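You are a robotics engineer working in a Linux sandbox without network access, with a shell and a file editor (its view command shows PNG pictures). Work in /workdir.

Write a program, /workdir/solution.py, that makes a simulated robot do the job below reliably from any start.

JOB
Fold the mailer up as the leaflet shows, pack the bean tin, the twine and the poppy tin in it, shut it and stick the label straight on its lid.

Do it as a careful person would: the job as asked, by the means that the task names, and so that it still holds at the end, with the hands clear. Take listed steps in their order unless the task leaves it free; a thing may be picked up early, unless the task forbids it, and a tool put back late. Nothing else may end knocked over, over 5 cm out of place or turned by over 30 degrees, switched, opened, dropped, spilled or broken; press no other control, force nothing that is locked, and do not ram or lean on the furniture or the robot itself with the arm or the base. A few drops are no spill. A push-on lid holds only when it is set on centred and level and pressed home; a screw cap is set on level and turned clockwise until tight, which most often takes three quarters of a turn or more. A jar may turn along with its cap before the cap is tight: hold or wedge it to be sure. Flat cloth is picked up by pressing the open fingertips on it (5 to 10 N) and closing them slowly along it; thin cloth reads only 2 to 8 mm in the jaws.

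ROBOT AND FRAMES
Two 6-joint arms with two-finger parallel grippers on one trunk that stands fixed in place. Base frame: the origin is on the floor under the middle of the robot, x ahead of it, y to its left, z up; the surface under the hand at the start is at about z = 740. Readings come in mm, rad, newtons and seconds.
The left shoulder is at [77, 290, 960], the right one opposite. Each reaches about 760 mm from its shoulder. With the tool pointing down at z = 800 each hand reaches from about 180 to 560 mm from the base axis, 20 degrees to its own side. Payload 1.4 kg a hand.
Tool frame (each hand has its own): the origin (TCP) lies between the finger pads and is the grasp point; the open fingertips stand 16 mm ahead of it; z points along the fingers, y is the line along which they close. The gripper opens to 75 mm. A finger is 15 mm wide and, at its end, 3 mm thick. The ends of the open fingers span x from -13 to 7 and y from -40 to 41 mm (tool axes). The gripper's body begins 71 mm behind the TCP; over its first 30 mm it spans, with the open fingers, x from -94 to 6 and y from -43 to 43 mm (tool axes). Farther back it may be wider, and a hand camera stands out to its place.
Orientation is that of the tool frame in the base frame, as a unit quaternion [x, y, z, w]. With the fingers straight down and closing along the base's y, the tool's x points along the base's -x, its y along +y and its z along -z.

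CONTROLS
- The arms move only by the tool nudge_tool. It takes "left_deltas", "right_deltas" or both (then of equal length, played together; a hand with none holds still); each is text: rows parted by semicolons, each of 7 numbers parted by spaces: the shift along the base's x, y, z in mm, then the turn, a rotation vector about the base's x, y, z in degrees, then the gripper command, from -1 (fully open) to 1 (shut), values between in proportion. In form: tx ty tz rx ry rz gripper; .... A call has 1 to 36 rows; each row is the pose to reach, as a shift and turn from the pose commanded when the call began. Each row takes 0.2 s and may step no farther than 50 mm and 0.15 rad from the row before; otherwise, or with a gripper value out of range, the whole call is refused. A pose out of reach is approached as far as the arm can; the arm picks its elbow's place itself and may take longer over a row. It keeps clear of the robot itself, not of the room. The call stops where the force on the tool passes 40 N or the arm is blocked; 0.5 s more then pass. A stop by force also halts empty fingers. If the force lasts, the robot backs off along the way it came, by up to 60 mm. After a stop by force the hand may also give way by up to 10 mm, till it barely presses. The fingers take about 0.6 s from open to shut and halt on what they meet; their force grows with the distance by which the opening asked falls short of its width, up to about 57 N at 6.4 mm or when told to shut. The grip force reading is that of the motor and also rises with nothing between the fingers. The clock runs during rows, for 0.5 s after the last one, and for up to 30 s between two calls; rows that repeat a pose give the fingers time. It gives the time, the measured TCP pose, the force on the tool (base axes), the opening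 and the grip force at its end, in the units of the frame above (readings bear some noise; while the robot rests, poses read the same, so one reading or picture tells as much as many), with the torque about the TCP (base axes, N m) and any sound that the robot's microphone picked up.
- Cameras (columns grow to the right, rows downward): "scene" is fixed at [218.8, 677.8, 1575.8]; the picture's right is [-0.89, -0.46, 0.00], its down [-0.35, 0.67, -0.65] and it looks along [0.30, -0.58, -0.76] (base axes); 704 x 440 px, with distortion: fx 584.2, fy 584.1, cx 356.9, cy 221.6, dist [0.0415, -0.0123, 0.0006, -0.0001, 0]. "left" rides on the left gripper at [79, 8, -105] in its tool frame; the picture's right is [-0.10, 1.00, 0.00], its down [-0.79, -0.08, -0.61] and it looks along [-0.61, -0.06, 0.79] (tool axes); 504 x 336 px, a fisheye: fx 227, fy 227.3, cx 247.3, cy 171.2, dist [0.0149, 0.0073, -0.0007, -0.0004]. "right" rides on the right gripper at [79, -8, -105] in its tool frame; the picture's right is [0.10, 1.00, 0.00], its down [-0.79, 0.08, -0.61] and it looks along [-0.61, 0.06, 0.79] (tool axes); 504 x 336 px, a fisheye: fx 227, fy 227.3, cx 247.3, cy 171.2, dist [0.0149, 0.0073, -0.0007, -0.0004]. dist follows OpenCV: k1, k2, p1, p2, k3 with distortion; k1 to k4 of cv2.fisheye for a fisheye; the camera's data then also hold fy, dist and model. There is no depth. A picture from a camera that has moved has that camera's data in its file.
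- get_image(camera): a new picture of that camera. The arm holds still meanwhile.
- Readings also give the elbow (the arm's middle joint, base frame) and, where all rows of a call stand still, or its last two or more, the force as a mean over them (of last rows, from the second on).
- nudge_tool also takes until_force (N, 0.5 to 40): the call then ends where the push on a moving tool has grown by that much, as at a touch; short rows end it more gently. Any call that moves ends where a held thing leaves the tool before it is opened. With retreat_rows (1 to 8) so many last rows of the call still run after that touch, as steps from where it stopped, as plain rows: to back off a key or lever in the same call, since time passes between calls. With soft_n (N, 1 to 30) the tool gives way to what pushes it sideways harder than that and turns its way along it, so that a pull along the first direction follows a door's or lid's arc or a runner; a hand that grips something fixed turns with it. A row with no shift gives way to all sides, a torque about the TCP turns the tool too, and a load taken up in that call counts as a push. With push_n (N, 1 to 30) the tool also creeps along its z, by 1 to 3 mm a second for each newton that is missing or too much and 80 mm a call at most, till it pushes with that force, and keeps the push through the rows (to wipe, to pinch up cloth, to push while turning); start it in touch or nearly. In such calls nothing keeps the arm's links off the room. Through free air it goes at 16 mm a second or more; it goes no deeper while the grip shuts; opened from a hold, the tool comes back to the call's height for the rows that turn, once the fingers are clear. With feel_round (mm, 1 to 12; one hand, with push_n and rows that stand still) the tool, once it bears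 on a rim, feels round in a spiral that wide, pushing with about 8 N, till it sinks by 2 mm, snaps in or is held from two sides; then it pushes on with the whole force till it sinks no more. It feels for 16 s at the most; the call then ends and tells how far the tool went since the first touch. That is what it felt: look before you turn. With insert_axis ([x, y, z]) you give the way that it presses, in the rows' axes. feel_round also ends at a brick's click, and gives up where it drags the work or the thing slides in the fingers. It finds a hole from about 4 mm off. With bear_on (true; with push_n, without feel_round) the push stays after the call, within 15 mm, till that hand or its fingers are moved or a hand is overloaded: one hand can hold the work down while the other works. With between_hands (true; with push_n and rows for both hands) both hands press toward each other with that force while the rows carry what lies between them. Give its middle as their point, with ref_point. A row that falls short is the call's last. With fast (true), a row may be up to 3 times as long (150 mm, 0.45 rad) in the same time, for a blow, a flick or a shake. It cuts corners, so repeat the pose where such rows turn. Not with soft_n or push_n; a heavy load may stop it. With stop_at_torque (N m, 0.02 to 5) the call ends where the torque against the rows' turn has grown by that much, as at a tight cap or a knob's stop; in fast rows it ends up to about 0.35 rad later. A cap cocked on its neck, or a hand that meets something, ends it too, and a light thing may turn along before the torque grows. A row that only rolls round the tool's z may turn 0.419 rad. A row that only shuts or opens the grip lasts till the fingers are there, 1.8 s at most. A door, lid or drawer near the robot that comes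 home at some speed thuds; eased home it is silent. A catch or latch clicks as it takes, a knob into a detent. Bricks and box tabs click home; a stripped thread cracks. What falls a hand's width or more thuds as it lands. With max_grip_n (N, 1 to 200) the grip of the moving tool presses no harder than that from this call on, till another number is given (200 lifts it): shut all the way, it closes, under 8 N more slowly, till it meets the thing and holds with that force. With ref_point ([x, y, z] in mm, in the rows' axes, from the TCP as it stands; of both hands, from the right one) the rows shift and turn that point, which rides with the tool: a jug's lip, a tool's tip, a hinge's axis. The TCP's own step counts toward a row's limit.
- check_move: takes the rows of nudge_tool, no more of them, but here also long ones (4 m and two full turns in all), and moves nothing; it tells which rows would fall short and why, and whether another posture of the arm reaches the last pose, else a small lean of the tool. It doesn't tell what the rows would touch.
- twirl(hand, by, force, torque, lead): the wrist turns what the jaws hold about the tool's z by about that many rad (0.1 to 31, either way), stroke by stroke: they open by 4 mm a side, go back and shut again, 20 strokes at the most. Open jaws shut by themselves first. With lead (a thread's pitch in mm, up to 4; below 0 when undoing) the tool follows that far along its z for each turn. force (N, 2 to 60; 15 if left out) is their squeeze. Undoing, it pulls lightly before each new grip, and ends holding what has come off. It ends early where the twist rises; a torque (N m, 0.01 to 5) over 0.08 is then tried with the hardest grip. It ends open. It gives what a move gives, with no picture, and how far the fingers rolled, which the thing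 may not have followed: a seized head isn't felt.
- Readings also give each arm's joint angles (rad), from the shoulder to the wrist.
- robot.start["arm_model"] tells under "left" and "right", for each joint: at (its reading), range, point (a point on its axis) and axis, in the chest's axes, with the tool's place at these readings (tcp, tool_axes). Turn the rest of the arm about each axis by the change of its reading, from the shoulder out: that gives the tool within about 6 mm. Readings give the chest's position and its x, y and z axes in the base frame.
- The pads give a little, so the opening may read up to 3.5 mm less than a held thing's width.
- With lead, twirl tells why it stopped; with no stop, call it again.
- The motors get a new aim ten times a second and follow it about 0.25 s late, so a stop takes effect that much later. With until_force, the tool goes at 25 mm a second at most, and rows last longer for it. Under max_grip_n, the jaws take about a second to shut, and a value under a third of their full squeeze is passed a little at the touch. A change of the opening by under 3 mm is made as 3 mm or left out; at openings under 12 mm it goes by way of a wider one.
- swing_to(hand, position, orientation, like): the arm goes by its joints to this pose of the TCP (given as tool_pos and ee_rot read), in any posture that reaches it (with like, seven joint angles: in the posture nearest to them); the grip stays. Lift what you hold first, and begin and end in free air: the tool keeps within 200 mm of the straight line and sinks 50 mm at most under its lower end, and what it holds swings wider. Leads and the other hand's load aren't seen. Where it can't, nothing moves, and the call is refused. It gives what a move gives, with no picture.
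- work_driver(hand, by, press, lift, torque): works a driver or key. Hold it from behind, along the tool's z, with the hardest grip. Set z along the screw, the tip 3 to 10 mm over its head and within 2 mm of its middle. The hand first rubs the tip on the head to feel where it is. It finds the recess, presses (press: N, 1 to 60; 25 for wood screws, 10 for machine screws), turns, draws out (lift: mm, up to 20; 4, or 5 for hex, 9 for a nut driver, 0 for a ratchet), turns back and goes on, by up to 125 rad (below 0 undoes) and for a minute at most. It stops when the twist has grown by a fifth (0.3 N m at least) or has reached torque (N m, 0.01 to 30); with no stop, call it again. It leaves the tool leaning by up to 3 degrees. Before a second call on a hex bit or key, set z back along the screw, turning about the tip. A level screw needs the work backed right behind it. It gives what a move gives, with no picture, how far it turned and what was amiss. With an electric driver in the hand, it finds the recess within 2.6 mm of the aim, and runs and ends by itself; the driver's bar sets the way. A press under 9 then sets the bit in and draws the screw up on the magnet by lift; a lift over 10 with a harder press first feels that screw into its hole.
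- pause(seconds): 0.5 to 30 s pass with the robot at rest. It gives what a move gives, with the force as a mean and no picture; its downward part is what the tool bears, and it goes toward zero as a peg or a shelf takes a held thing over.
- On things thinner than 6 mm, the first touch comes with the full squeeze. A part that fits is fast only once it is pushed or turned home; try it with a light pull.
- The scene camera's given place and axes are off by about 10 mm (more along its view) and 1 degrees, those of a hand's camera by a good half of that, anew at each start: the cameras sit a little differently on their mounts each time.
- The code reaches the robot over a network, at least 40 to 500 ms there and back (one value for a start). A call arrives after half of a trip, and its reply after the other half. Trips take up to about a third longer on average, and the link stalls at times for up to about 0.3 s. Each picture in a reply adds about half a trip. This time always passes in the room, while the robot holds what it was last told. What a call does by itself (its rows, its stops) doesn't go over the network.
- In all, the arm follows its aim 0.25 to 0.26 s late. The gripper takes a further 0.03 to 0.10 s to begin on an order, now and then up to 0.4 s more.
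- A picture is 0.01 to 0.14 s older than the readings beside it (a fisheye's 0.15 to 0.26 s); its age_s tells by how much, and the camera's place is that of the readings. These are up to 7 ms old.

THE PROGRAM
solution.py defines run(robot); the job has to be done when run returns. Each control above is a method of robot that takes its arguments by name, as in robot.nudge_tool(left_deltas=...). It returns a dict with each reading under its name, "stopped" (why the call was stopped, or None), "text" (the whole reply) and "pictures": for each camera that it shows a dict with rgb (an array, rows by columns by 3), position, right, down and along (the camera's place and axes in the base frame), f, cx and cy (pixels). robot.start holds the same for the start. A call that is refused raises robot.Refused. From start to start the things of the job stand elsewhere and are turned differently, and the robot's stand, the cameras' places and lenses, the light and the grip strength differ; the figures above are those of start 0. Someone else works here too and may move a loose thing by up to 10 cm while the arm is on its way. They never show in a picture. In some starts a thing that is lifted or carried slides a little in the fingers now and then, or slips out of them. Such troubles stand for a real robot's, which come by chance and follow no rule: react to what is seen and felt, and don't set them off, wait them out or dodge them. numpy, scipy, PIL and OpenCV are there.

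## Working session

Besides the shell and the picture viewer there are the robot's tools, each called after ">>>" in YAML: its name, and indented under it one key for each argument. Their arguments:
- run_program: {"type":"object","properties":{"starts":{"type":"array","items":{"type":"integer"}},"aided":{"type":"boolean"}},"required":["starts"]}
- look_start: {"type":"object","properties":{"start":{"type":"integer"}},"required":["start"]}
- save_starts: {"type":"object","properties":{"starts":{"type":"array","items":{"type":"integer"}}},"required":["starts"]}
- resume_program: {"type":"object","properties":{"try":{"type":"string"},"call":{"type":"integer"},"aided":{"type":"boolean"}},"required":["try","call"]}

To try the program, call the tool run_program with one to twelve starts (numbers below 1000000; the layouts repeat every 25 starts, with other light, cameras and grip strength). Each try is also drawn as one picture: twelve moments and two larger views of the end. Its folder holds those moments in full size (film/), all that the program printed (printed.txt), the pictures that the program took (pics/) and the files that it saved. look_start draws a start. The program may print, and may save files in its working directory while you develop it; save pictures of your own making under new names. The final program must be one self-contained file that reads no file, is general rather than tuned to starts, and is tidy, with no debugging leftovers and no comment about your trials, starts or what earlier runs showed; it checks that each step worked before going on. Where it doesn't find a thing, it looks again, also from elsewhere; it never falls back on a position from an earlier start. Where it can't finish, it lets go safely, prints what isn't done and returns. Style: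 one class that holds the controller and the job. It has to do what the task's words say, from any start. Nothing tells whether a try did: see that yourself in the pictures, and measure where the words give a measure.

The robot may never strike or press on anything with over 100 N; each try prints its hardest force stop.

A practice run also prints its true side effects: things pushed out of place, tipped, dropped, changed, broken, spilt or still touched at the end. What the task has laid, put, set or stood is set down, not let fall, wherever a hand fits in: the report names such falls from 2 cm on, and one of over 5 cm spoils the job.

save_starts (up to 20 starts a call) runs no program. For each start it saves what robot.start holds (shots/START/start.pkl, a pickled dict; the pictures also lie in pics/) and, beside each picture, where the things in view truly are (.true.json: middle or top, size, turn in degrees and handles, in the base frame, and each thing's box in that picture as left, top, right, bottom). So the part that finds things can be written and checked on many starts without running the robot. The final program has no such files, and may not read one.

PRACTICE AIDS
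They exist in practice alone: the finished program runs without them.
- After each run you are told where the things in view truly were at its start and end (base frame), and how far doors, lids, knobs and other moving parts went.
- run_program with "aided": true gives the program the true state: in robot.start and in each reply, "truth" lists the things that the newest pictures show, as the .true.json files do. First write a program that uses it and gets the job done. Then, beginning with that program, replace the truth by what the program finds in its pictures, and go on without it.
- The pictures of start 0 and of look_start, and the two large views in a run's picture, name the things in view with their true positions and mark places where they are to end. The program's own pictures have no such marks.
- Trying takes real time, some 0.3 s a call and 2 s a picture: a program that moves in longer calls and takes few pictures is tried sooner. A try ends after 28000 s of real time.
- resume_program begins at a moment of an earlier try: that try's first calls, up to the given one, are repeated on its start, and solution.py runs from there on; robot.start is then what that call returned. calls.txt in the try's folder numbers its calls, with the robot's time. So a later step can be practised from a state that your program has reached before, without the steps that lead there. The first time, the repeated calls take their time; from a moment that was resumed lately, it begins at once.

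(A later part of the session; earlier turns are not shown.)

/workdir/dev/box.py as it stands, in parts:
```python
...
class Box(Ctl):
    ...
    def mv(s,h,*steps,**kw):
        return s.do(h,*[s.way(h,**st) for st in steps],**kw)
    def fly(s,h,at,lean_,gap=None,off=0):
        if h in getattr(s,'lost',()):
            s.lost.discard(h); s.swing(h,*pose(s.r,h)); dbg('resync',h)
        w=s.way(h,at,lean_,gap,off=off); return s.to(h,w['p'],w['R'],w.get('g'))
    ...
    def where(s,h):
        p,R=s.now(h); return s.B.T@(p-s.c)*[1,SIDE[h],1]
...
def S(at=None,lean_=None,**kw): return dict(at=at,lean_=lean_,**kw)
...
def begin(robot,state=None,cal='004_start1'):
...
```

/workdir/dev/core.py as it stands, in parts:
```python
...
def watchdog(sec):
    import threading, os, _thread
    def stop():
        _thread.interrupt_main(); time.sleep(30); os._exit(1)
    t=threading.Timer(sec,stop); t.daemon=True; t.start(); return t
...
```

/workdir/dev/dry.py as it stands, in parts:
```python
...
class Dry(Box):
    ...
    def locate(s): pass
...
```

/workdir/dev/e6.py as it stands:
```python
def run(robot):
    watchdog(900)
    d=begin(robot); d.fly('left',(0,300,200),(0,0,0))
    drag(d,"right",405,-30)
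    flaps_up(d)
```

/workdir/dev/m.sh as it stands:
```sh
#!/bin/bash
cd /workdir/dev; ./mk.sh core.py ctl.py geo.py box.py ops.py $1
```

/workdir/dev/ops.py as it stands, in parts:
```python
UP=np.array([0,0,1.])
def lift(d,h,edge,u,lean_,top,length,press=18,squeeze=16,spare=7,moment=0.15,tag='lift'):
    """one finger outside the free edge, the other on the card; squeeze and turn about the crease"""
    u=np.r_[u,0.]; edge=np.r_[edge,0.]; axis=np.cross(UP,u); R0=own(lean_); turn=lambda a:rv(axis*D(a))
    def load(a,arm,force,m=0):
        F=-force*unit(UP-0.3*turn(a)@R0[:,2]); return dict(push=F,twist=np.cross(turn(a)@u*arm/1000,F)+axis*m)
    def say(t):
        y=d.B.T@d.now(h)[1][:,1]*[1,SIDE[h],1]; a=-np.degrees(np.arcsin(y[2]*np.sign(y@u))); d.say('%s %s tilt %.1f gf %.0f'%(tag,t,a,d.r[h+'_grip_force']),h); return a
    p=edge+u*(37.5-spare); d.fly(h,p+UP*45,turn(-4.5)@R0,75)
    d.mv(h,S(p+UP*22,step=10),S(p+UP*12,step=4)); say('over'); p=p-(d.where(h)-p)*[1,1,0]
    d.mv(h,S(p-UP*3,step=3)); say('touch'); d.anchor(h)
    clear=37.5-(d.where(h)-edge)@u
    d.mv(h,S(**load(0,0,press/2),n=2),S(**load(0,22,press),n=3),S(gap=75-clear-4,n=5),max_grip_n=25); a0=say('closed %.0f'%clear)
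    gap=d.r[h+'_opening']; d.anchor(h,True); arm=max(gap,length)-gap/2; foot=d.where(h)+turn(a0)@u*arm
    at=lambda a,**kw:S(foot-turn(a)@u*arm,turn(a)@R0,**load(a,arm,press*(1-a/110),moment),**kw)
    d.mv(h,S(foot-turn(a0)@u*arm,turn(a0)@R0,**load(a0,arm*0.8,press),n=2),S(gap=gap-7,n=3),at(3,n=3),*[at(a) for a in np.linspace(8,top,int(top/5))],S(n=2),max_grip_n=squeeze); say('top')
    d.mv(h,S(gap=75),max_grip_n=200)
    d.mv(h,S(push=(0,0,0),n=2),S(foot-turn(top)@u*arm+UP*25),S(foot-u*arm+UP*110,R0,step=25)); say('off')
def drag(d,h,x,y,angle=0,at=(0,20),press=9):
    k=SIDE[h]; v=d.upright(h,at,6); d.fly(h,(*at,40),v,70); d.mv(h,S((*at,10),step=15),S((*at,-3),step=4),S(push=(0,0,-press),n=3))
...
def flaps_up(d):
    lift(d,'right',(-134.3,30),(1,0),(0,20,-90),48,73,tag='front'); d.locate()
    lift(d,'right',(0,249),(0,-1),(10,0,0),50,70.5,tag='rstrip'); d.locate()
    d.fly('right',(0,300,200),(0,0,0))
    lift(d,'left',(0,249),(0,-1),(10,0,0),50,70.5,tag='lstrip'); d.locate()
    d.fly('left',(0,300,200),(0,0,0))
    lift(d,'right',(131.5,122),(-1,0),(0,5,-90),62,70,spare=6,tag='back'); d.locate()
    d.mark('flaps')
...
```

>>> run_program:
  starts: [1]
  aided: true

```text
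start 1: the program ran to its end; ended at 103 s after 35 calls; force stops 0; side effects: none; picture: runs/024_start1/film.png
truly, at the start (base frame, mm): mailer middle [372.0, -52.0, 741.0], turned -90.0 degrees; bean tin middle [578.0, -306.0, 748.0], turned -135.0 degrees; mailer inside top [376.0, -52.0, 743.0], turned -90.0 degrees; twine middle [727.0, -370.0, 749.0], turned 165.0 degrees; poppy tin middle [491.0, -406.0, 748.0], turned 135.0 degrees; label middle [456.0, 309.0, 815.0], turned -59.0 degrees; mailer left front ear middle [276.0, 71.0, 741.0], turned to -0.0 degrees (shut 90.0, open 0.0); mailer front wall middle [275.0, -52.0, 741.0], turned to 0.0 degrees (shut 90.0, open 0.0); mailer left outer wall middle [373.0, 83.0, 741.0], turned to 0.0 degrees (shut 90.0, open 0.0); mailer left wall top middle [373.0, 123.0, 741.0], turned to 0.0 degrees (shut 90.0, open 0.0); mailer left inner wall middle [373.0, 162.0, 741.0], turned to 0.0 degrees (shut 90.0, open 0.0); mailer left back ear middle [469.0, 70.0, 741.0], turned to 0.0 degrees (shut 90.0, open 0.0); mailer right front ear middle [275.0, -175.0, 741.0], turned to -0.0 degrees (shut 90.0, open 0.0); mailer back wall middle [470.0, -53.0, 741.0], turned to -0.0 degrees (shut 90.0, open 0.0); mailer right outer wall middle [372.0, -187.0, 741.0], turned to 0.0 degrees (shut 90.0, open 0.0); mailer right wall top middle [372.0, -227.0, 741.0], turned to 0.0 degrees (shut 90.0, open 0.0)
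truly, at the end (base frame, mm): mailer middle [382.0, -39.0, 742.0], turned -91.0 degrees; bean tin middle [578.0, -306.0, 748.0], turned -135.0 degrees; mailer inside top [386.0, -39.0, 743.0], turned -91.0 degrees; twine middle [727.0, -370.0, 749.0], turned 165.0 degrees; poppy tin middle [491.0, -406.0, 748.0], turned 135.0 degrees; label middle [456.0, 309.0, 815.0], turned -59.0 degrees; mailer right back ear middle [477.0, -163.0, 742.0], turned to 0.0 degrees (shut 90.0, open 0.0); mailer right lid wing middle [575.0, -156.0, 742.0], turned to 0.0 degrees (shut 90.0, open 0.0); mailer right outer wall middle [380.0, -174.0, 742.0], turned to 0.0 degrees (shut 90.0, open 0.0); mailer right wall top middle [379.0, -214.0, 742.0], turned to -0.6 degrees (shut 90.0, open 0.0); mailer right inner wall middle [379.0, -250.0, 754.0], turned to 21.5 degrees (shut 90.0, open 0.0); mailer back wall middle [480.0, -40.0, 742.0], turned to -0.0 degrees (shut 90.0, open 0.0); mailer lid middle [576.0, -42.0, 741.0], turned to -0.0 degrees (shut 90.0, open 0.0); label feeder middle [488.0, 328.0, 777.0], turned -59.0 degrees; mailer left inner wall middle [385.0, 175.0, 742.0], turned to 0.1 degrees (shut 90.0, open 0.0); mailer right front ear middle [286.0, -160.0, 755.0], turned to 0.0 degrees (shut 90.0, open 0.0)
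truly, parts that move: mailer left front ear turns from 90 (shut) to 0 (open) degrees: -0 at the start, -0 to -0 on the way, 0 at the end; mailer front wall turns from 90 (shut) to 0 (open) degrees: 0 at the start, 0 to 52.2 on the way, 22.4 at the end; mailer left outer wall turns from 90 (shut) to 0 (open) degrees: 0 at the start, 0 to 0 on the way, 0 at the end; mailer left wall top turns from 90 (shut) to 0 (open) degrees: 0 at the start, -0.1 to 0 on the way, -0.1 at the end; mailer left inner wall turns from 90 (shut) to 0 (open) degrees: 0 at the start, 0 to 0.2 on the way, 0.1 at the end; mailer left back ear turns from 90 (shut) to 0 (open) degrees: 0 at the start, 0 to 0 on the way, 0 at the end; mailer right front ear turns from 90 (shut) to 0 (open) degrees: -0 at the start, -0 to -0 on the way, 0 at the end; mailer back wall turns from 90 (shut) to 0 (open) degrees: -0 at the start, -0 to -0 on the way, -0 at the end
```

```bash
cd /workdir; cat $(ls -d runs/* | tail -1)/dbg.txt | cut -c1-200 | head -60
```

```text
   box [372.  -52.  741.5] 0.0 tilt 0
4 12s dragged r at [14.  2. -0.] err [-19.   4.   3.] F [-8. -3. 12.] op 70  (389, -41, 741, -1, 0)
   box [389.  -41.  741.5] -1.0 tilt 0
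7 20s front over tilt -3.8 gf 0 r at [-109.   32.    7.] err [-5.  2. -5.] F [-1.  0.  4.] op 75  (389, -41, 742, -1, 0)
8 22s front touch tilt -4.4 gf 0 r at [-98.  26.   1.] err [ 1. -2.  4.] F [-8. -4. 10.] op 75  (389, -41, 742, -1, 0)
9 25s front closed 1 tilt -3.9 gf 9 r at [-98.  25.   0.] err [ 0. -1. -1.] F [-5. -4. 23.] op 72  (390, -41, 742, -1, 0)
10 30s front top tilt 47.7 gf 10 r at [-83.  25.  30.] err [ 3. -0.  0.] F [-6. -2. 13.] op 67 frontwall=52 (390, -41, 741, -1, 0)
12 35s front off tilt 0.5 gf 0 r at [-103.   24.  117.] err [-5. -1.  4.] F [5. 2. 0.] op 75 frontwall=22 (390, -40, 742, -1, 0)
   box [390.  -40.  741.5] -1.0 tilt 0
14 41s rstrip over tilt -4.2 gf 0 r at [ -4. 221.   9.] err [-4.  2. -3.] F [ 0. -1.  3.] op 75 frontwall=22 (390, -40, 742, -1, 0)
15 43s rstrip touch tilt -3.9 gf 0 r at [  6. 216.   2.] err [ 2. -0.  5.] F [-8. -1.  8.] op 75 frontwall=22 (390, -40, 742, -1, 0)
16 46s rstrip closed 4 tilt -1.9 gf 2 r at [  6. 218.  -0.] err [ 0.  2. -2.] F [-6.  0. 20.] op 68 frontwall=22 (389, -42, 742, -1, 0)
17 52s rstrip top tilt 50.7 gf 6 r at [  8. 204.  30.] err [ 2. -1.  2.] F [-4. -3. 11.] op 63 Rinnerwall=50 Rwalltop=3 frontwall=22 (386, -44, 742, 0, 0)
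19 57s rstrip off tilt 0.9 gf 0 r at [  6. 224. 115.] err [-0.  5.  4.] F [8. 2. 0.] op 75 Rinnerwall=22 frontwall=22 (386, -44, 742, 0, 0)
   box [386.  -44.  741.5] 0.0 tilt 0
22 63s lstrip over tilt -4.7 gf 0 l at [ -4. 217.   9.] err [-4. -1. -3.] F [ 1. -0.  4.] op 75 Rinnerwall=22 frontwall=22 (386, -44, 742, 0, 0)
23 66s lstrip touch tilt -4.4 gf 0 l at [ -3. 221.   2.] err [-7.  1.  5.] F [-13.   1.   9.] op 75 Rinnerwall=22 frontwall=22 (386, -44, 742, 0, 0)
24 69s lstrip closed 9 tilt -2.6 gf 2 l at [ -4. 226.  -2.] err [-1.  6. -4.] F [-1. -2. 19.] op 62 Rinnerwall=22 frontwall=22 (385, -41, 742, 0, 0)
25 74s lstrip top tilt 50.4 gf 0 l at [ -4. 212.  24.] err [ 0.  0. -6.] F [-5.  6. 10.] op 56 frontwall=22 Rinnerwall=22 (385, -39, 742, 0, 0)
27 79s lstrip off tilt 0.9 gf 0 l at [ -2. 228. 111.] err [3. 2. 1.] F [ 7. -4.  0.] op 75 Rinnerwall=22 frontwall=22 (385, -39, 742, 0, 0)
   box [385.  -39.  741.5] 0.0 tilt 0
30 86s back over tilt -4.7 gf 0 r at [ 98. 118.  11.] err [-2. -4. -1.] F [0. 0. 3.] op 75 Rinnerwall=22 (385, -39, 742, 0, 0)
31 89s back touch tilt -4.8 gf 0 r at [101. 127.   1.] err [-1.  1.  4.] F [-4.  0.  6.] op 74 Rinnerwall=22 (385, -39, 742, 0, 0)
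32 92s back closed 7 tilt -3.7 gf 0 r at [105. 126.  -2.] err [ 4. -1. -4.] F [ 1.  1. 22.] op 64 Rinnerwall=22 (385, -39, 742, 0, 0)
33 97s back top tilt 61.7 gf 0 r at [ 83. 125.  30.] err [-1. -0. -4.] F [ 3. -0.  7.] op 57 Rinnerwall=22 frontwall=22 (382, -39, 741, -1, 0)
35 103s back off tilt 2.2 gf 0 r at [117. 126. 112.] err [12.  1.  1.] F [-11.  -3.  -1.] op 75 Rinnerwall=22 (382, -39, 742, -1, 0)
   box [382.  -39.  741.5] -1.0 tilt 0
MARK flaps call 35
```

```bash
cd /workdir/dev
python3 - <<'E'
s=open('ops.py').read()
s=s.replace("turn(-4.5)@R0,75)","turn(-3.3)@R0,75)")
s=s.replace("S(gap=75-clear-4,n=5),max_grip_n=25)","S(gap=45,n=8),max_grip_n=squeeze)")
s=s.replace("S(n=2),max_grip_n=squeeze); say('top')","S(n=2),max_grip_n=squeeze); say('top'); ok=d.r[h+'_grip_force']>3")
s=s.replace("say('off')\n","say('off'); return ok\n",1)
s=s.replace("def lift(d,h,edge,u,lean_,top,length,press=18,squeeze=16,spare=7,","def lift(d,*a,**k):\n    for n in range(3):\n        ok=lift1(d,*a,**k); d.locate()\n        if ok: break\ndef lift1(d,h,edge,u,lean_,top,length,press=18,squeeze=16,spare=7,")
s=s.replace("tag='front'); d.locate()","tag='front')").replace("strip'); d.locate()","strip')").replace("tag='back'); d.locate()","tag='back')")
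s=s.replace("(131.5,122),(-1,0),(0,5,-90),62,70,spare=6","(131.2,126),(-1,0),(0,5,-90),62,70,spare=7")
s=s.replace("say('over'); p=p-(d.where(h)-p)*[1,1,0]","p=p-0.5*(d.where(h)-p)*[1,1,0]")
open('ops.py','w').write(s)
E
./m.sh e6.py
```

```text
(no output)
```

>>> run_program:
  starts: [1]
  aided: true

```text
start 1: the program ran to its end; ended at 200 s after 56 calls; force stops 0; side effects: none; picture: runs/025_start1/film.png
truly, at the start (base frame, mm): mailer middle [372.0, -52.0, 741.0], turned -90.0 degrees; bean tin middle [578.0, -306.0, 748.0], turned -135.0 degrees; mailer inside top [376.0, -52.0, 743.0], turned -90.0 degrees; twine middle [727.0, -370.0, 749.0], turned 165.0 degrees; poppy tin middle [491.0, -406.0, 748.0], turned 135.0 degrees; label middle [456.0, 309.0, 815.0], turned -59.0 degrees; mailer left front ear middle [276.0, 71.0, 741.0], turned to -0.0 degrees (shut 90.0, open 0.0); mailer front wall middle [275.0, -52.0, 741.0], turned to 0.0 degrees (shut 90.0, open 0.0); mailer left outer wall middle [373.0, 83.0, 741.0], turned to 0.0 degrees (shut 90.0, open 0.0); mailer left wall top middle [373.0, 123.0, 741.0], turned to 0.0 degrees (shut 90.0, open 0.0); mailer left inner wall middle [373.0, 162.0, 741.0], turned to 0.0 degrees (shut 90.0, open 0.0); mailer left back ear middle [469.0, 70.0, 741.0], turned to 0.0 degrees (shut 90.0, open 0.0); mailer right front ear middle [275.0, -175.0, 741.0], turned to -0.0 degrees (shut 90.0, open 0.0); mailer back wall middle [470.0, -53.0, 741.0], turned to -0.0 degrees (shut 90.0, open 0.0); mailer right outer wall middle [372.0, -187.0, 741.0], turned to 0.0 degrees (shut 90.0, open 0.0); mailer right wall top middle [372.0, -227.0, 741.0], turned to 0.0 degrees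 (shut 90.0, open 0.0)
truly, at the end (base frame, mm): mailer middle [369.0, -37.0, 748.0], turned -91.0 degrees; bean tin middle [578.0, -306.0, 748.0], turned -135.0 degrees; mailer inside top [373.0, -37.0, 749.0], turned -91.0 degrees; twine middle [727.0, -370.0, 749.0], turned 165.0 degrees; poppy tin middle [491.0, -406.0, 748.0], turned 135.0 degrees; label middle [456.0, 309.0, 815.0], turned -59.0 degrees; mailer right back ear middle [464.0, -161.0, 742.0], turned to -0.0 degrees (shut 90.0, open 0.0); mailer right lid wing middle [562.0, -153.0, 742.0], turned to 0.1 degrees (shut 90.0, open 0.0); mailer right outer wall middle [368.0, -172.0, 749.0], turned to 0.9 degrees (shut 90.0, open 0.0); mailer right wall top middle [367.0, -212.0, 749.0], turned to 0.1 degrees (shut 90.0, open 0.0); mailer right inner wall middle [368.0, -248.0, 763.0], turned to 21.6 degrees (shut 90.0, open 0.0); mailer back wall middle [467.0, -38.0, 742.0], turned to 6.1 degrees (shut 90.0, open 0.0); mailer lid middle [563.0, -39.0, 742.0], turned to 0.0 degrees (shut 90.0, open 0.0); label feeder middle [488.0, 328.0, 777.0], turned -59.0 degrees; mailer left inner wall middle [372.0, 176.0, 758.0], turned to 17.5 degrees (shut 90.0, open 0.0); mailer right front ear middle [274.0, -159.0, 769.0], turned to 0.0 degrees (shut 90.0, open 0.0)
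truly, parts that move: mailer left front ear turns from 90 (shut) to 0 (open) degrees: -0 at the start, -0 to -0 on the way, 0 at the end; mailer front wall turns from 90 (shut) to 0 (open) degrees: 0 at the start, 0 to 51.4 on the way, 17.5 at the end; mailer left outer wall turns from 90 (shut) to 0 (open) degrees: 0 at the start, -1.1 to 0.1 on the way, 0.1 at the end; mailer left wall top turns from 90 (shut) to 0 (open) degrees: 0 at the start, -5.3 to 2.5 on the way, -1.5 at the end; mailer left inner wall turns from 90 (shut) to 0 (open) degrees: 0 at the start, 0 to 50.5 on the way, 17.5 at the end; mailer left back ear turns from 90 (shut) to 0 (open) degrees: 0 at the start, 0 to 0 on the way, 0 at the end; mailer right front ear turns from 90 (shut) to 0 (open) degrees: -0 at the start, -0 to -0 on the way, 0 at the end; mailer back wall turns from 90 (shut) to 0 (open) degrees: -0 at the start, -0.4 to 6.3 on the way, 6.1 at the end
```

```bash
cd /workdir; cat $(ls -d runs/* | tail -1)/dbg.txt | cut -c1-200 | grep -v " box " | head -60
```

```text
4 12s dragged r at [14.  2. -0.] err [-19.   4.   3.] F [-8. -3. 12.] op 70  (389, -41, 741, -1, 0)
8 22s front touch tilt -2.4 gf 0 r at [-106.   31.    2.] err [-4.  2.  5.] F [-8. -4. 12.] op 75  (392, -40, 742, -1, 0)
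9 30s front closed 9 tilt -3.5 gf 14 r at [-102.   31.    1.] err [ 4.  1. -1.] F [-2. -1. 24.] op 61  (391, -40, 742, -1, 0)
10 35s front top tilt 47.6 gf 13 r at [-84.  31.  34.] err [ 3. -0. -1.] F [-8. -3. 12.] op 57 frontwall=51 (391, -40, 741, -1, 0)
12 40s front off tilt 0.5 gf 0 r at [-107.   32.  117.] err [-5.  0.  4.] F [5. 2. 0.] op 75 frontwall=17 (391, -40, 742, -1, 0)
15 48s rstrip touch tilt -2.7 gf 0 r at [ -3. 217.   1.] err [-4.  0.  4.] F [-2. -1. 11.] op 75 frontwall=17 (391, -40, 742, -1, 0)
16 57s rstrip closed 6 tilt -1.8 gf 14 r at [ -4. 218.  -1.] err [-1.  1. -2.] F [ 0. -2. 24.] op 67 frontwall=17 (391, -43, 742, -1, 0)
17 63s rstrip top tilt 50.7 gf 7 r at [ -2. 205.  31.] err [ 2. -0.  2.] F [-4. -3. 12.] op 61 Rinnerwall=50 Rwalltop=2 frontwall=17 (388, -44, 742, 0, 0)
19 68s rstrip off tilt 1.0 gf 0 r at [ -4. 223. 114.] err [-0.  5.  4.] F [7. 2. 0.] op 75 Rinnerwall=22 frontwall=17 (388, -44, 742, 0, 0)
23 77s lstrip touch tilt -3.6 gf 0 l at [ -4. 219.   0.] err [-6. -0.  3.] F [-4. -1.  9.] op 75 Rinnerwall=22 frontwall=17 (388, -44, 742, 0, 0)
24 85s lstrip closed 8 tilt -2.4 gf 12 l at [ -8. 224.  -3.] err [-4.  5. -4.] F [ 2. -1. 22.] op 59 Rinnerwall=22 frontwall=17 (387, -39, 742, 0, 0)
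25 90s lstrip top tilt 49.9 gf 0 l at [ -5. 209.  22.] err [ 3. -0. -8.] F [-5.  6. 10.] op 51 Lwalltop=-3 Linnerwall=3 frontwall=17 Rinnerwall=22 (387, -39, 742, 0, 0)
27 95s lstrip off tilt 0.9 gf 0 l at [ -7. 226. 110.] err [1. 2. 1.] F [ 7. -4.  1.] op 75 Linnerwall=6 Rinnerwall=22 frontwall=17 (387, -39, 742, 0, 0)
30 101s lstrip touch tilt -3.2 gf 0 l at [ -2. 219.   1.] err [-4.  1.  4.] F [-4.  2. 10.] op 75 Linnerwall=6 Rinnerwall=22 frontwall=17 (387, -39, 742, 0, 0)
31 110s lstrip closed 7 tilt -2.3 gf 14 l at [ -4. 220.  -3.] err [-2.  1. -4.] F [ 2. -0. 22.] op 64 Linnerwall=4 Lwalltop=-4 Rinnerwall=22 frontwall=17 (386, -35, 742, 0, 0)
32 114s lstrip top tilt 50.6 gf 10 l at [ -1. 206.  31.] err [ 3. -0.  3.] F [-4.  4. 13.] op 58 Linnerwall=50 Lwalltop=2 frontwall=17 Rinnerwall=22 (384, -34, 742, -1, 0)
34 120s lstrip off tilt 0.8 gf 0 l at [ -4. 225. 111.] err [0. 6. 2.] F [ 6. -3.  1.] op 75 Linnerwall=17 Rinnerwall=22 frontwall=17 (384, -34, 742, -1, 0)
38 129s back touch tilt -4.0 gf 0 r at [ 99. 130.   0.] err [-4.  2.  3.] F [-12.  -2.   5.] op 74 Rinnerwall=22 Linnerwall=17 (384, -34, 742, -1, 0)
39 138s back closed 5 tilt -2.6 gf 15 r at [104. 129.  -3.] err [ 5. -1. -3.] F [ 1.  2. 20.] op 58 Rinnerwall=22 Linnerwall=17 (382, -37, 742, 1, 0)
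40 144s back top tilt 60.6 gf 0 r at [ 79. 128.  27.] err [-4. -1. -9.] F [3. 0. 8.] op 51 Rinnerwall=22 frontwall=17 (373, -38, 742, 2, 0)
42 149s back off tilt 2.5 gf 0 r at [115. 129. 110.] err [11. -1.  0.] F [-10.  -3.  -1.] op 75 Rinnerwall=22 Linnerwall=17 (373, -38, 742, 2, 0)
45 155s back touch tilt -3.5 gf 0 r at [ 99. 126.   0.] err [-1. -1.  3.] F [-6. -1.  6.] op 75 Rinnerwall=22 (373, -38, 742, 2, 0)
46 163s back closed 6 tilt -2.5 gf 13 r at [102. 125.  -3.] err [ 3. -0. -3.] F [-1.  2. 22.] op 62 Rinnerwall=22 (375, -38, 742, 2, 0)
47 169s back top tilt 61.2 gf 0 r at [ 80. 124.  28.] err [-1. -1. -5.] F [4. 0. 8.] op 54 Rinnerwall=22 backwall=6 frontwall=18 (371, -39, 742, 3, 0)
49 174s back off tilt 1.0 gf 0 r at [107. 125. 110.] err [ 5. -0.  1.] F [-12.  -4.  -1.] op 75 Rinnerwall=22 backwall=6 Linnerwall=18 (370, -40, 748, 2, 6)
52 180s back touch tilt -3.0 gf 0 r at [106. 125.   0.] err [ 3. -1.  3.] F [-12.  -2.   4.] op 75 Rinnerwall=22 backwall=6 (370, -40, 748, 2, 6)
53 188s back closed 12 tilt -2.9 gf 14 r at [111. 124.  -2.] err [ 5. -1. -2.] F [ 0.  1. 19.] op 51 Rinnerwall=22 backwall=6 (375, -39, 748, 2, 6)
54 194s back top tilt 59.2 gf 0 r at [ 81. 124.  25.] err [ -7.   0. -14.] F [3. 1. 6.] op 46 Rinnerwall=22 backwall=6 frontwall=18 (369, -37, 748, -1, 6)
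56 200s back off tilt 2.3 gf 0 r at [123. 124. 111.] err [11. -0.  1.] F [-10.  -3.   0.] op 75 backwall=6 Rinnerwall=22 Linnerwall=18 (369, -37, 748, -1, 6)
MARK flaps call 56
```

```bash
cd /workdir/dev; python3 - <<'E'
s=open('ops.py').read()
a=s.index("    at=lambda a,**kw:S(foot-turn(a)"); b=s.index("    d.mv(h,S(gap=75),max_grip_n=200)")
s=s[:a]+'''    at=lambda a,**kw:S(foot-turn(a)@u*arm,turn(a)@R0,**load(a,arm,press*(1-a/220),moment),**kw)
    steps=[S(foot-turn(a0)@u*arm,turn(a0)@R0,**load(a0,arm*0.8,press),n=2,gap=gap-15),at(3,n=3),*[at(a) for a in np.linspace(8,top,int(top/5))],S(n=2)]
    if stepwise:
        for k in range(0,len(steps),2): d.mv(h,*steps[k:k+2],max_grip_n=squeeze); say(k)
    else: d.mv(h,*steps,max_grip_n=squeeze); say('top')
    ok=d.r[h+'_grip_force']>3
'''+s[b:]
s=s.replace("press=18,squeeze=16,spare=7,","press=20,squeeze=12,stepwise=False,spare=7,").replace("S(gap=45,n=8),max_grip_n=squeeze)","S(gap=45,n=2),max_grip_n=squeeze+2)")
open('ops.py','w').write(s)
E
cat > e9.py <<'E'
def run(robot):
    watchdog(900)
    d=begin(robot); d.fly('left',(0,300,200),(0,0,0))
    lift1(d,'right',(131.2,126),(-1,0),(0,5,-90),62,70,spare=7,tag='back',stepwise=True); d.locate()
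    d.fly('right',(0,300,200),(0,0,0))
    lift1(d,'left',(0,249),(0,-1),(10,0,0),50,70.5,tag='lstrip',stepwise=True)
E
./m.sh e9.py
```

```text
(no output)
```

>>> run_program:
  starts: [1]
  aided: true

```text
start 1: the program ran to its end; ended at 69 s after 29 calls; force stops 0; side effects: none; picture: runs/026_start1/film.png
truly, at the start (base frame, mm): mailer middle [372.0, -52.0, 741.0], turned -90.0 degrees; bean tin middle [578.0, -306.0, 748.0], turned -135.0 degrees; mailer inside top [376.0, -52.0, 743.0], turned -90.0 degrees; twine middle [727.0, -370.0, 749.0], turned 165.0 degrees; poppy tin middle [491.0, -406.0, 748.0], turned 135.0 degrees; label middle [456.0, 309.0, 815.0], turned -59.0 degrees; mailer left front ear middle [276.0, 71.0, 741.0], turned to -0.0 degrees (shut 90.0, open 0.0); mailer front wall middle [275.0, -52.0, 741.0], turned to 0.0 degrees (shut 90.0, open 0.0); mailer left outer wall middle [373.0, 83.0, 741.0], turned to 0.0 degrees (shut 90.0, open 0.0); mailer left wall top middle [373.0, 123.0, 741.0], turned to 0.0 degrees (shut 90.0, open 0.0); mailer left inner wall middle [373.0, 162.0, 741.0], turned to 0.0 degrees (shut 90.0, open 0.0); mailer left back ear middle [469.0, 70.0, 741.0], turned to 0.0 degrees (shut 90.0, open 0.0); mailer right front ear middle [275.0, -175.0, 741.0], turned to -0.0 degrees (shut 90.0, open 0.0); mailer back wall middle [470.0, -53.0, 741.0], turned to -0.0 degrees (shut 90.0, open 0.0); mailer right outer wall middle [372.0, -187.0, 741.0], turned to 0.0 degrees (shut 90.0, open 0.0); mailer right wall top middle [372.0, -227.0, 741.0], turned to 0.0 degrees (shut 90.0, open 0.0)
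truly, at the end (base frame, mm): mailer middle [370.0, -47.0, 742.0], turned -90.0 degrees; bean tin middle [578.0, -306.0, 748.0], turned -135.0 degrees; mailer inside top [374.0, -47.0, 743.0], turned -90.0 degrees; twine middle [727.0, -370.0, 749.0], turned 165.0 degrees; poppy tin middle [491.0, -406.0, 748.0], turned 135.0 degrees; label middle [456.0, 309.0, 815.0], turned -59.0 degrees; mailer left inner wall middle [372.0, 166.0, 752.0], turned to 18.4 degrees (shut 90.0, open 0.0); mailer left wall top middle [371.0, 128.0, 742.0], turned to -1.6 degrees (shut 90.0, open 0.0); mailer left outer wall middle [371.0, 88.0, 742.0], turned to 0.1 degrees (shut 90.0, open 0.0); mailer left front ear middle [274.0, 76.0, 742.0], turned to 0.0 degrees (shut 90.0, open 0.0); mailer left back ear middle [468.0, 75.0, 742.0], turned to 0.0 degrees (shut 90.0, open 0.0); label feeder middle [488.0, 328.0, 777.0], turned -59.0 degrees; mailer right inner wall middle [369.0, -261.0, 742.0], turned to -0.0 degrees (shut 90.0, open 0.0); mailer right wall top middle [369.0, -222.0, 742.0], turned to 0.3 degrees (shut 90.0, open 0.0); mailer left lid wing middle [566.0, 66.0, 742.0], turned to -0.0 degrees (shut 90.0, open 0.0); mailer front wall middle [273.0, -46.0, 741.0], turned to 0.0 degrees (shut 90.0, open 0.0)
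truly, parts that move: mailer left front ear turns from 90 (shut) to 0 (open) degrees: -0 at the start, -0 to -0 on the way, 0 at the end; mailer front wall turns from 90 (shut) to 0 (open) degrees: 0 at the start, 0 to 0 on the way, 0 at the end; mailer left outer wall turns from 90 (shut) to 0 (open) degrees: 0 at the start, -0.4 to 0.1 on the way, 0.1 at the end; mailer left wall top turns from 90 (shut) to 0 (open) degrees: 0 at the start, -4.5 to 0.2 on the way, -1.6 at the end; mailer left inner wall turns from 90 (shut) to 0 (open) degrees: 0 at the start, 0 to 51.7 on the way, 18.4 at the end; mailer left back ear turns from 90 (shut) to 0 (open) degrees: 0 at the start, 0 to 0 on the way, 0 at the end; mailer right front ear turns from 90 (shut) to 0 (open) degrees: -0 at the start, -0 to -0 on the way, 0 at the end; mailer back wall turns from 90 (shut) to 0 (open) degrees: -0 at the start, -0 to -0 on the way, -0 at the end
```

```bash
cd /workdir; cat $(ls -d runs/* | tail -1)/dbg.txt | cut -c1-200 | grep -v " box " | head -60
```

```text
4 10s back touch tilt -3.8 gf 0 r at [100. 131.   1.] err [-3.  1.  4.] F [-4.  1.  6.] op 75  (372, -52, 741, 0, 0)
5 18s back closed 6 tilt -2.6 gf 9 r at [102. 130.  -3.] err [ 2. -1. -3.] F [-4.  0. 23.] op 62  (374, -53, 742, 0, 0)
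6 20s back 0 tilt 2.6 gf 1 r at [ 96. 131.   1.] err [-6.  0. -0.] F [ 3.  0. 16.] op 47  (374, -53, 742, 1, 0)
7 21s back 2 tilt 12.1 gf 0 r at [ 94. 130.   6.] err [-7. -1. -2.] F [ 2.  0. 14.] op 47  (374, -53, 742, 1, 0)
8 23s back 4 tilt 21.6 gf 0 r at [ 92. 130.  10.] err [-7. -0. -4.] F [ 2.  1. 13.] op 47  (374, -53, 742, 1, 0)
9 24s back 6 tilt 31.6 gf 0 r at [ 90. 130.  14.] err [-6. -0. -6.] F [5. 0. 7.] op 46  (374, -53, 742, 1, 0)
10 26s back 8 tilt 41.0 gf 0 r at [ 84. 129.  16.] err [-7. -2. -9.] F [ 0. -0. 14.] op 46  (373, -53, 742, 0, 0)
11 27s back 10 tilt 50.2 gf 0 r at [ 80. 130.  18.] err [ -7.   0. -12.] F [ 5.  0. 10.] op 46  (373, -53, 742, 0, 0)
12 28s back 12 tilt 59.6 gf 0 r at [ 77. 130.  21.] err [ -4.  -0. -12.] F [ 6. -1. 10.] op 46  (373, -53, 742, 0, 0)
13 30s back 14 tilt 60.2 gf 0 r at [ 77. 129.  22.] err [ -4.  -1. -11.] F [ 5. -0.  9.] op 46  (373, -53, 742, 0, 0)
15 35s back off tilt 2.3 gf 0 r at [115. 129. 110.] err [13. -1.  0.] F [-9. -2.  0.] op 75  (371, -53, 742, 0, 0)
19 46s lstrip touch tilt -2.7 gf 0 l at [ -2. 220.   0.] err [-3.  2.  3.] F [-1. -1.  9.] op 75  (371, -53, 742, 0, 0)
20 53s lstrip closed 9 tilt -2.1 gf 12 l at [ -6. 224.  -4.] err [-4.  4. -4.] F [ 0. -3. 23.] op 63  (370, -47, 742, 0, 0)
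21 55s lstrip 0 tilt 2.7 gf 11 l at [ -5. 223.   1.] err [ 1. -1.  1.] F [-2.  2. 22.] op 62 Linnerwall=5 (370, -47, 742, 0, 0)
22 56s lstrip 2 tilt 11.9 gf 12 l at [ -4. 221.   7.] err [ 2. -2.  1.] F [-2.  2. 22.] op 62 Linnerwall=14 (370, -47, 742, 0, 0)
23 58s lstrip 4 tilt 21.3 gf 11 l at [ -3. 218.  13.] err [ 3. -3.  1.] F [-2.  1. 22.] op 62 Linnerwall=24 (370, -47, 742, 0, 0)
24 59s lstrip 6 tilt 30.9 gf 11 l at [ -2. 215.  19.] err [ 3. -3.  1.] F [-2.  2. 19.] op 62 Linnerwall=33 (370, -47, 742, 0, 0)
25 60s lstrip 8 tilt 40.3 gf 11 l at [ -2. 211.  23.] err [ 4. -3.  0.] F [-2.  1. 18.] op 62 Linnerwall=42 (370, -47, 742, 0, 0)
26 62s lstrip 10 tilt 49.6 gf 12 l at [ -2. 206.  27.] err [ 4. -5. -0.] F [-2.  1. 18.] op 61 Linnerwall=52 (370, -47, 742, 0, 0)
27 63s lstrip 12 tilt 49.9 gf 11 l at [ -2. 206.  28.] err [ 4. -5.  0.] F [-2.  2. 17.] op 61 Linnerwall=52 (370, -47, 742, 0, 0)
29 68s lstrip off tilt 0.6 gf 0 l at [ -3. 229. 112.] err [2. 5. 4.] F [ 7. -4.  0.] op 75 Linnerwall=18 Lwalltop=-2 (370, -47, 742, 0, 0)
```

```bash
cd /workdir; ls dev; wc -l dev/*.py
```

```text
box.py
cal_004_start1_left.pkl
cal_004_start1_right.pkl
chk.py
core.py
ctl.py
d1.py
dry.py
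e10.py
e2.py
e3.py
e4.py
e5.py
e6.py
e7.py
e8.py
e9.py
fit_004_start1.pkl
fits.pkl
flat.py
geo.py
kin.py
m.sh
mk.sh
mosaic.npy
ops.py
sheet.py
t1.py
t10.py
t11.py
t2.py
t3.py
t4.py
t5.py
t6.py
t7.py
t8.py
t9.py
   67 dev/box.py
   37 dev/chk.py
  138 dev/core.py
  100 dev/ctl.py
   22 dev/d1.py
   48 dev/dry.py
   15 dev/e10.py
   19 dev/e2.py
   35 dev/e3.py
   31 dev/e4.py
   20 dev/e5.py
    5 dev/e6.py
   20 dev/e7.py
    9 dev/e8.py
    6 dev/e9.py
   46 dev/flat.py
   26 dev/geo.py
   36 dev/kin.py
   65 dev/ops.py
   12 dev/sheet.py
   18 dev/t1.py
   10 dev/t10.py
   21 dev/t11.py
   34 dev/t2.py
   16 dev/t3.py
   11 dev/t4.py
   16 dev/t5.py
   43 dev/t6.py
   11 dev/t7.py
   14 dev/t8.py
   24 dev/t9.py
  975 total
```

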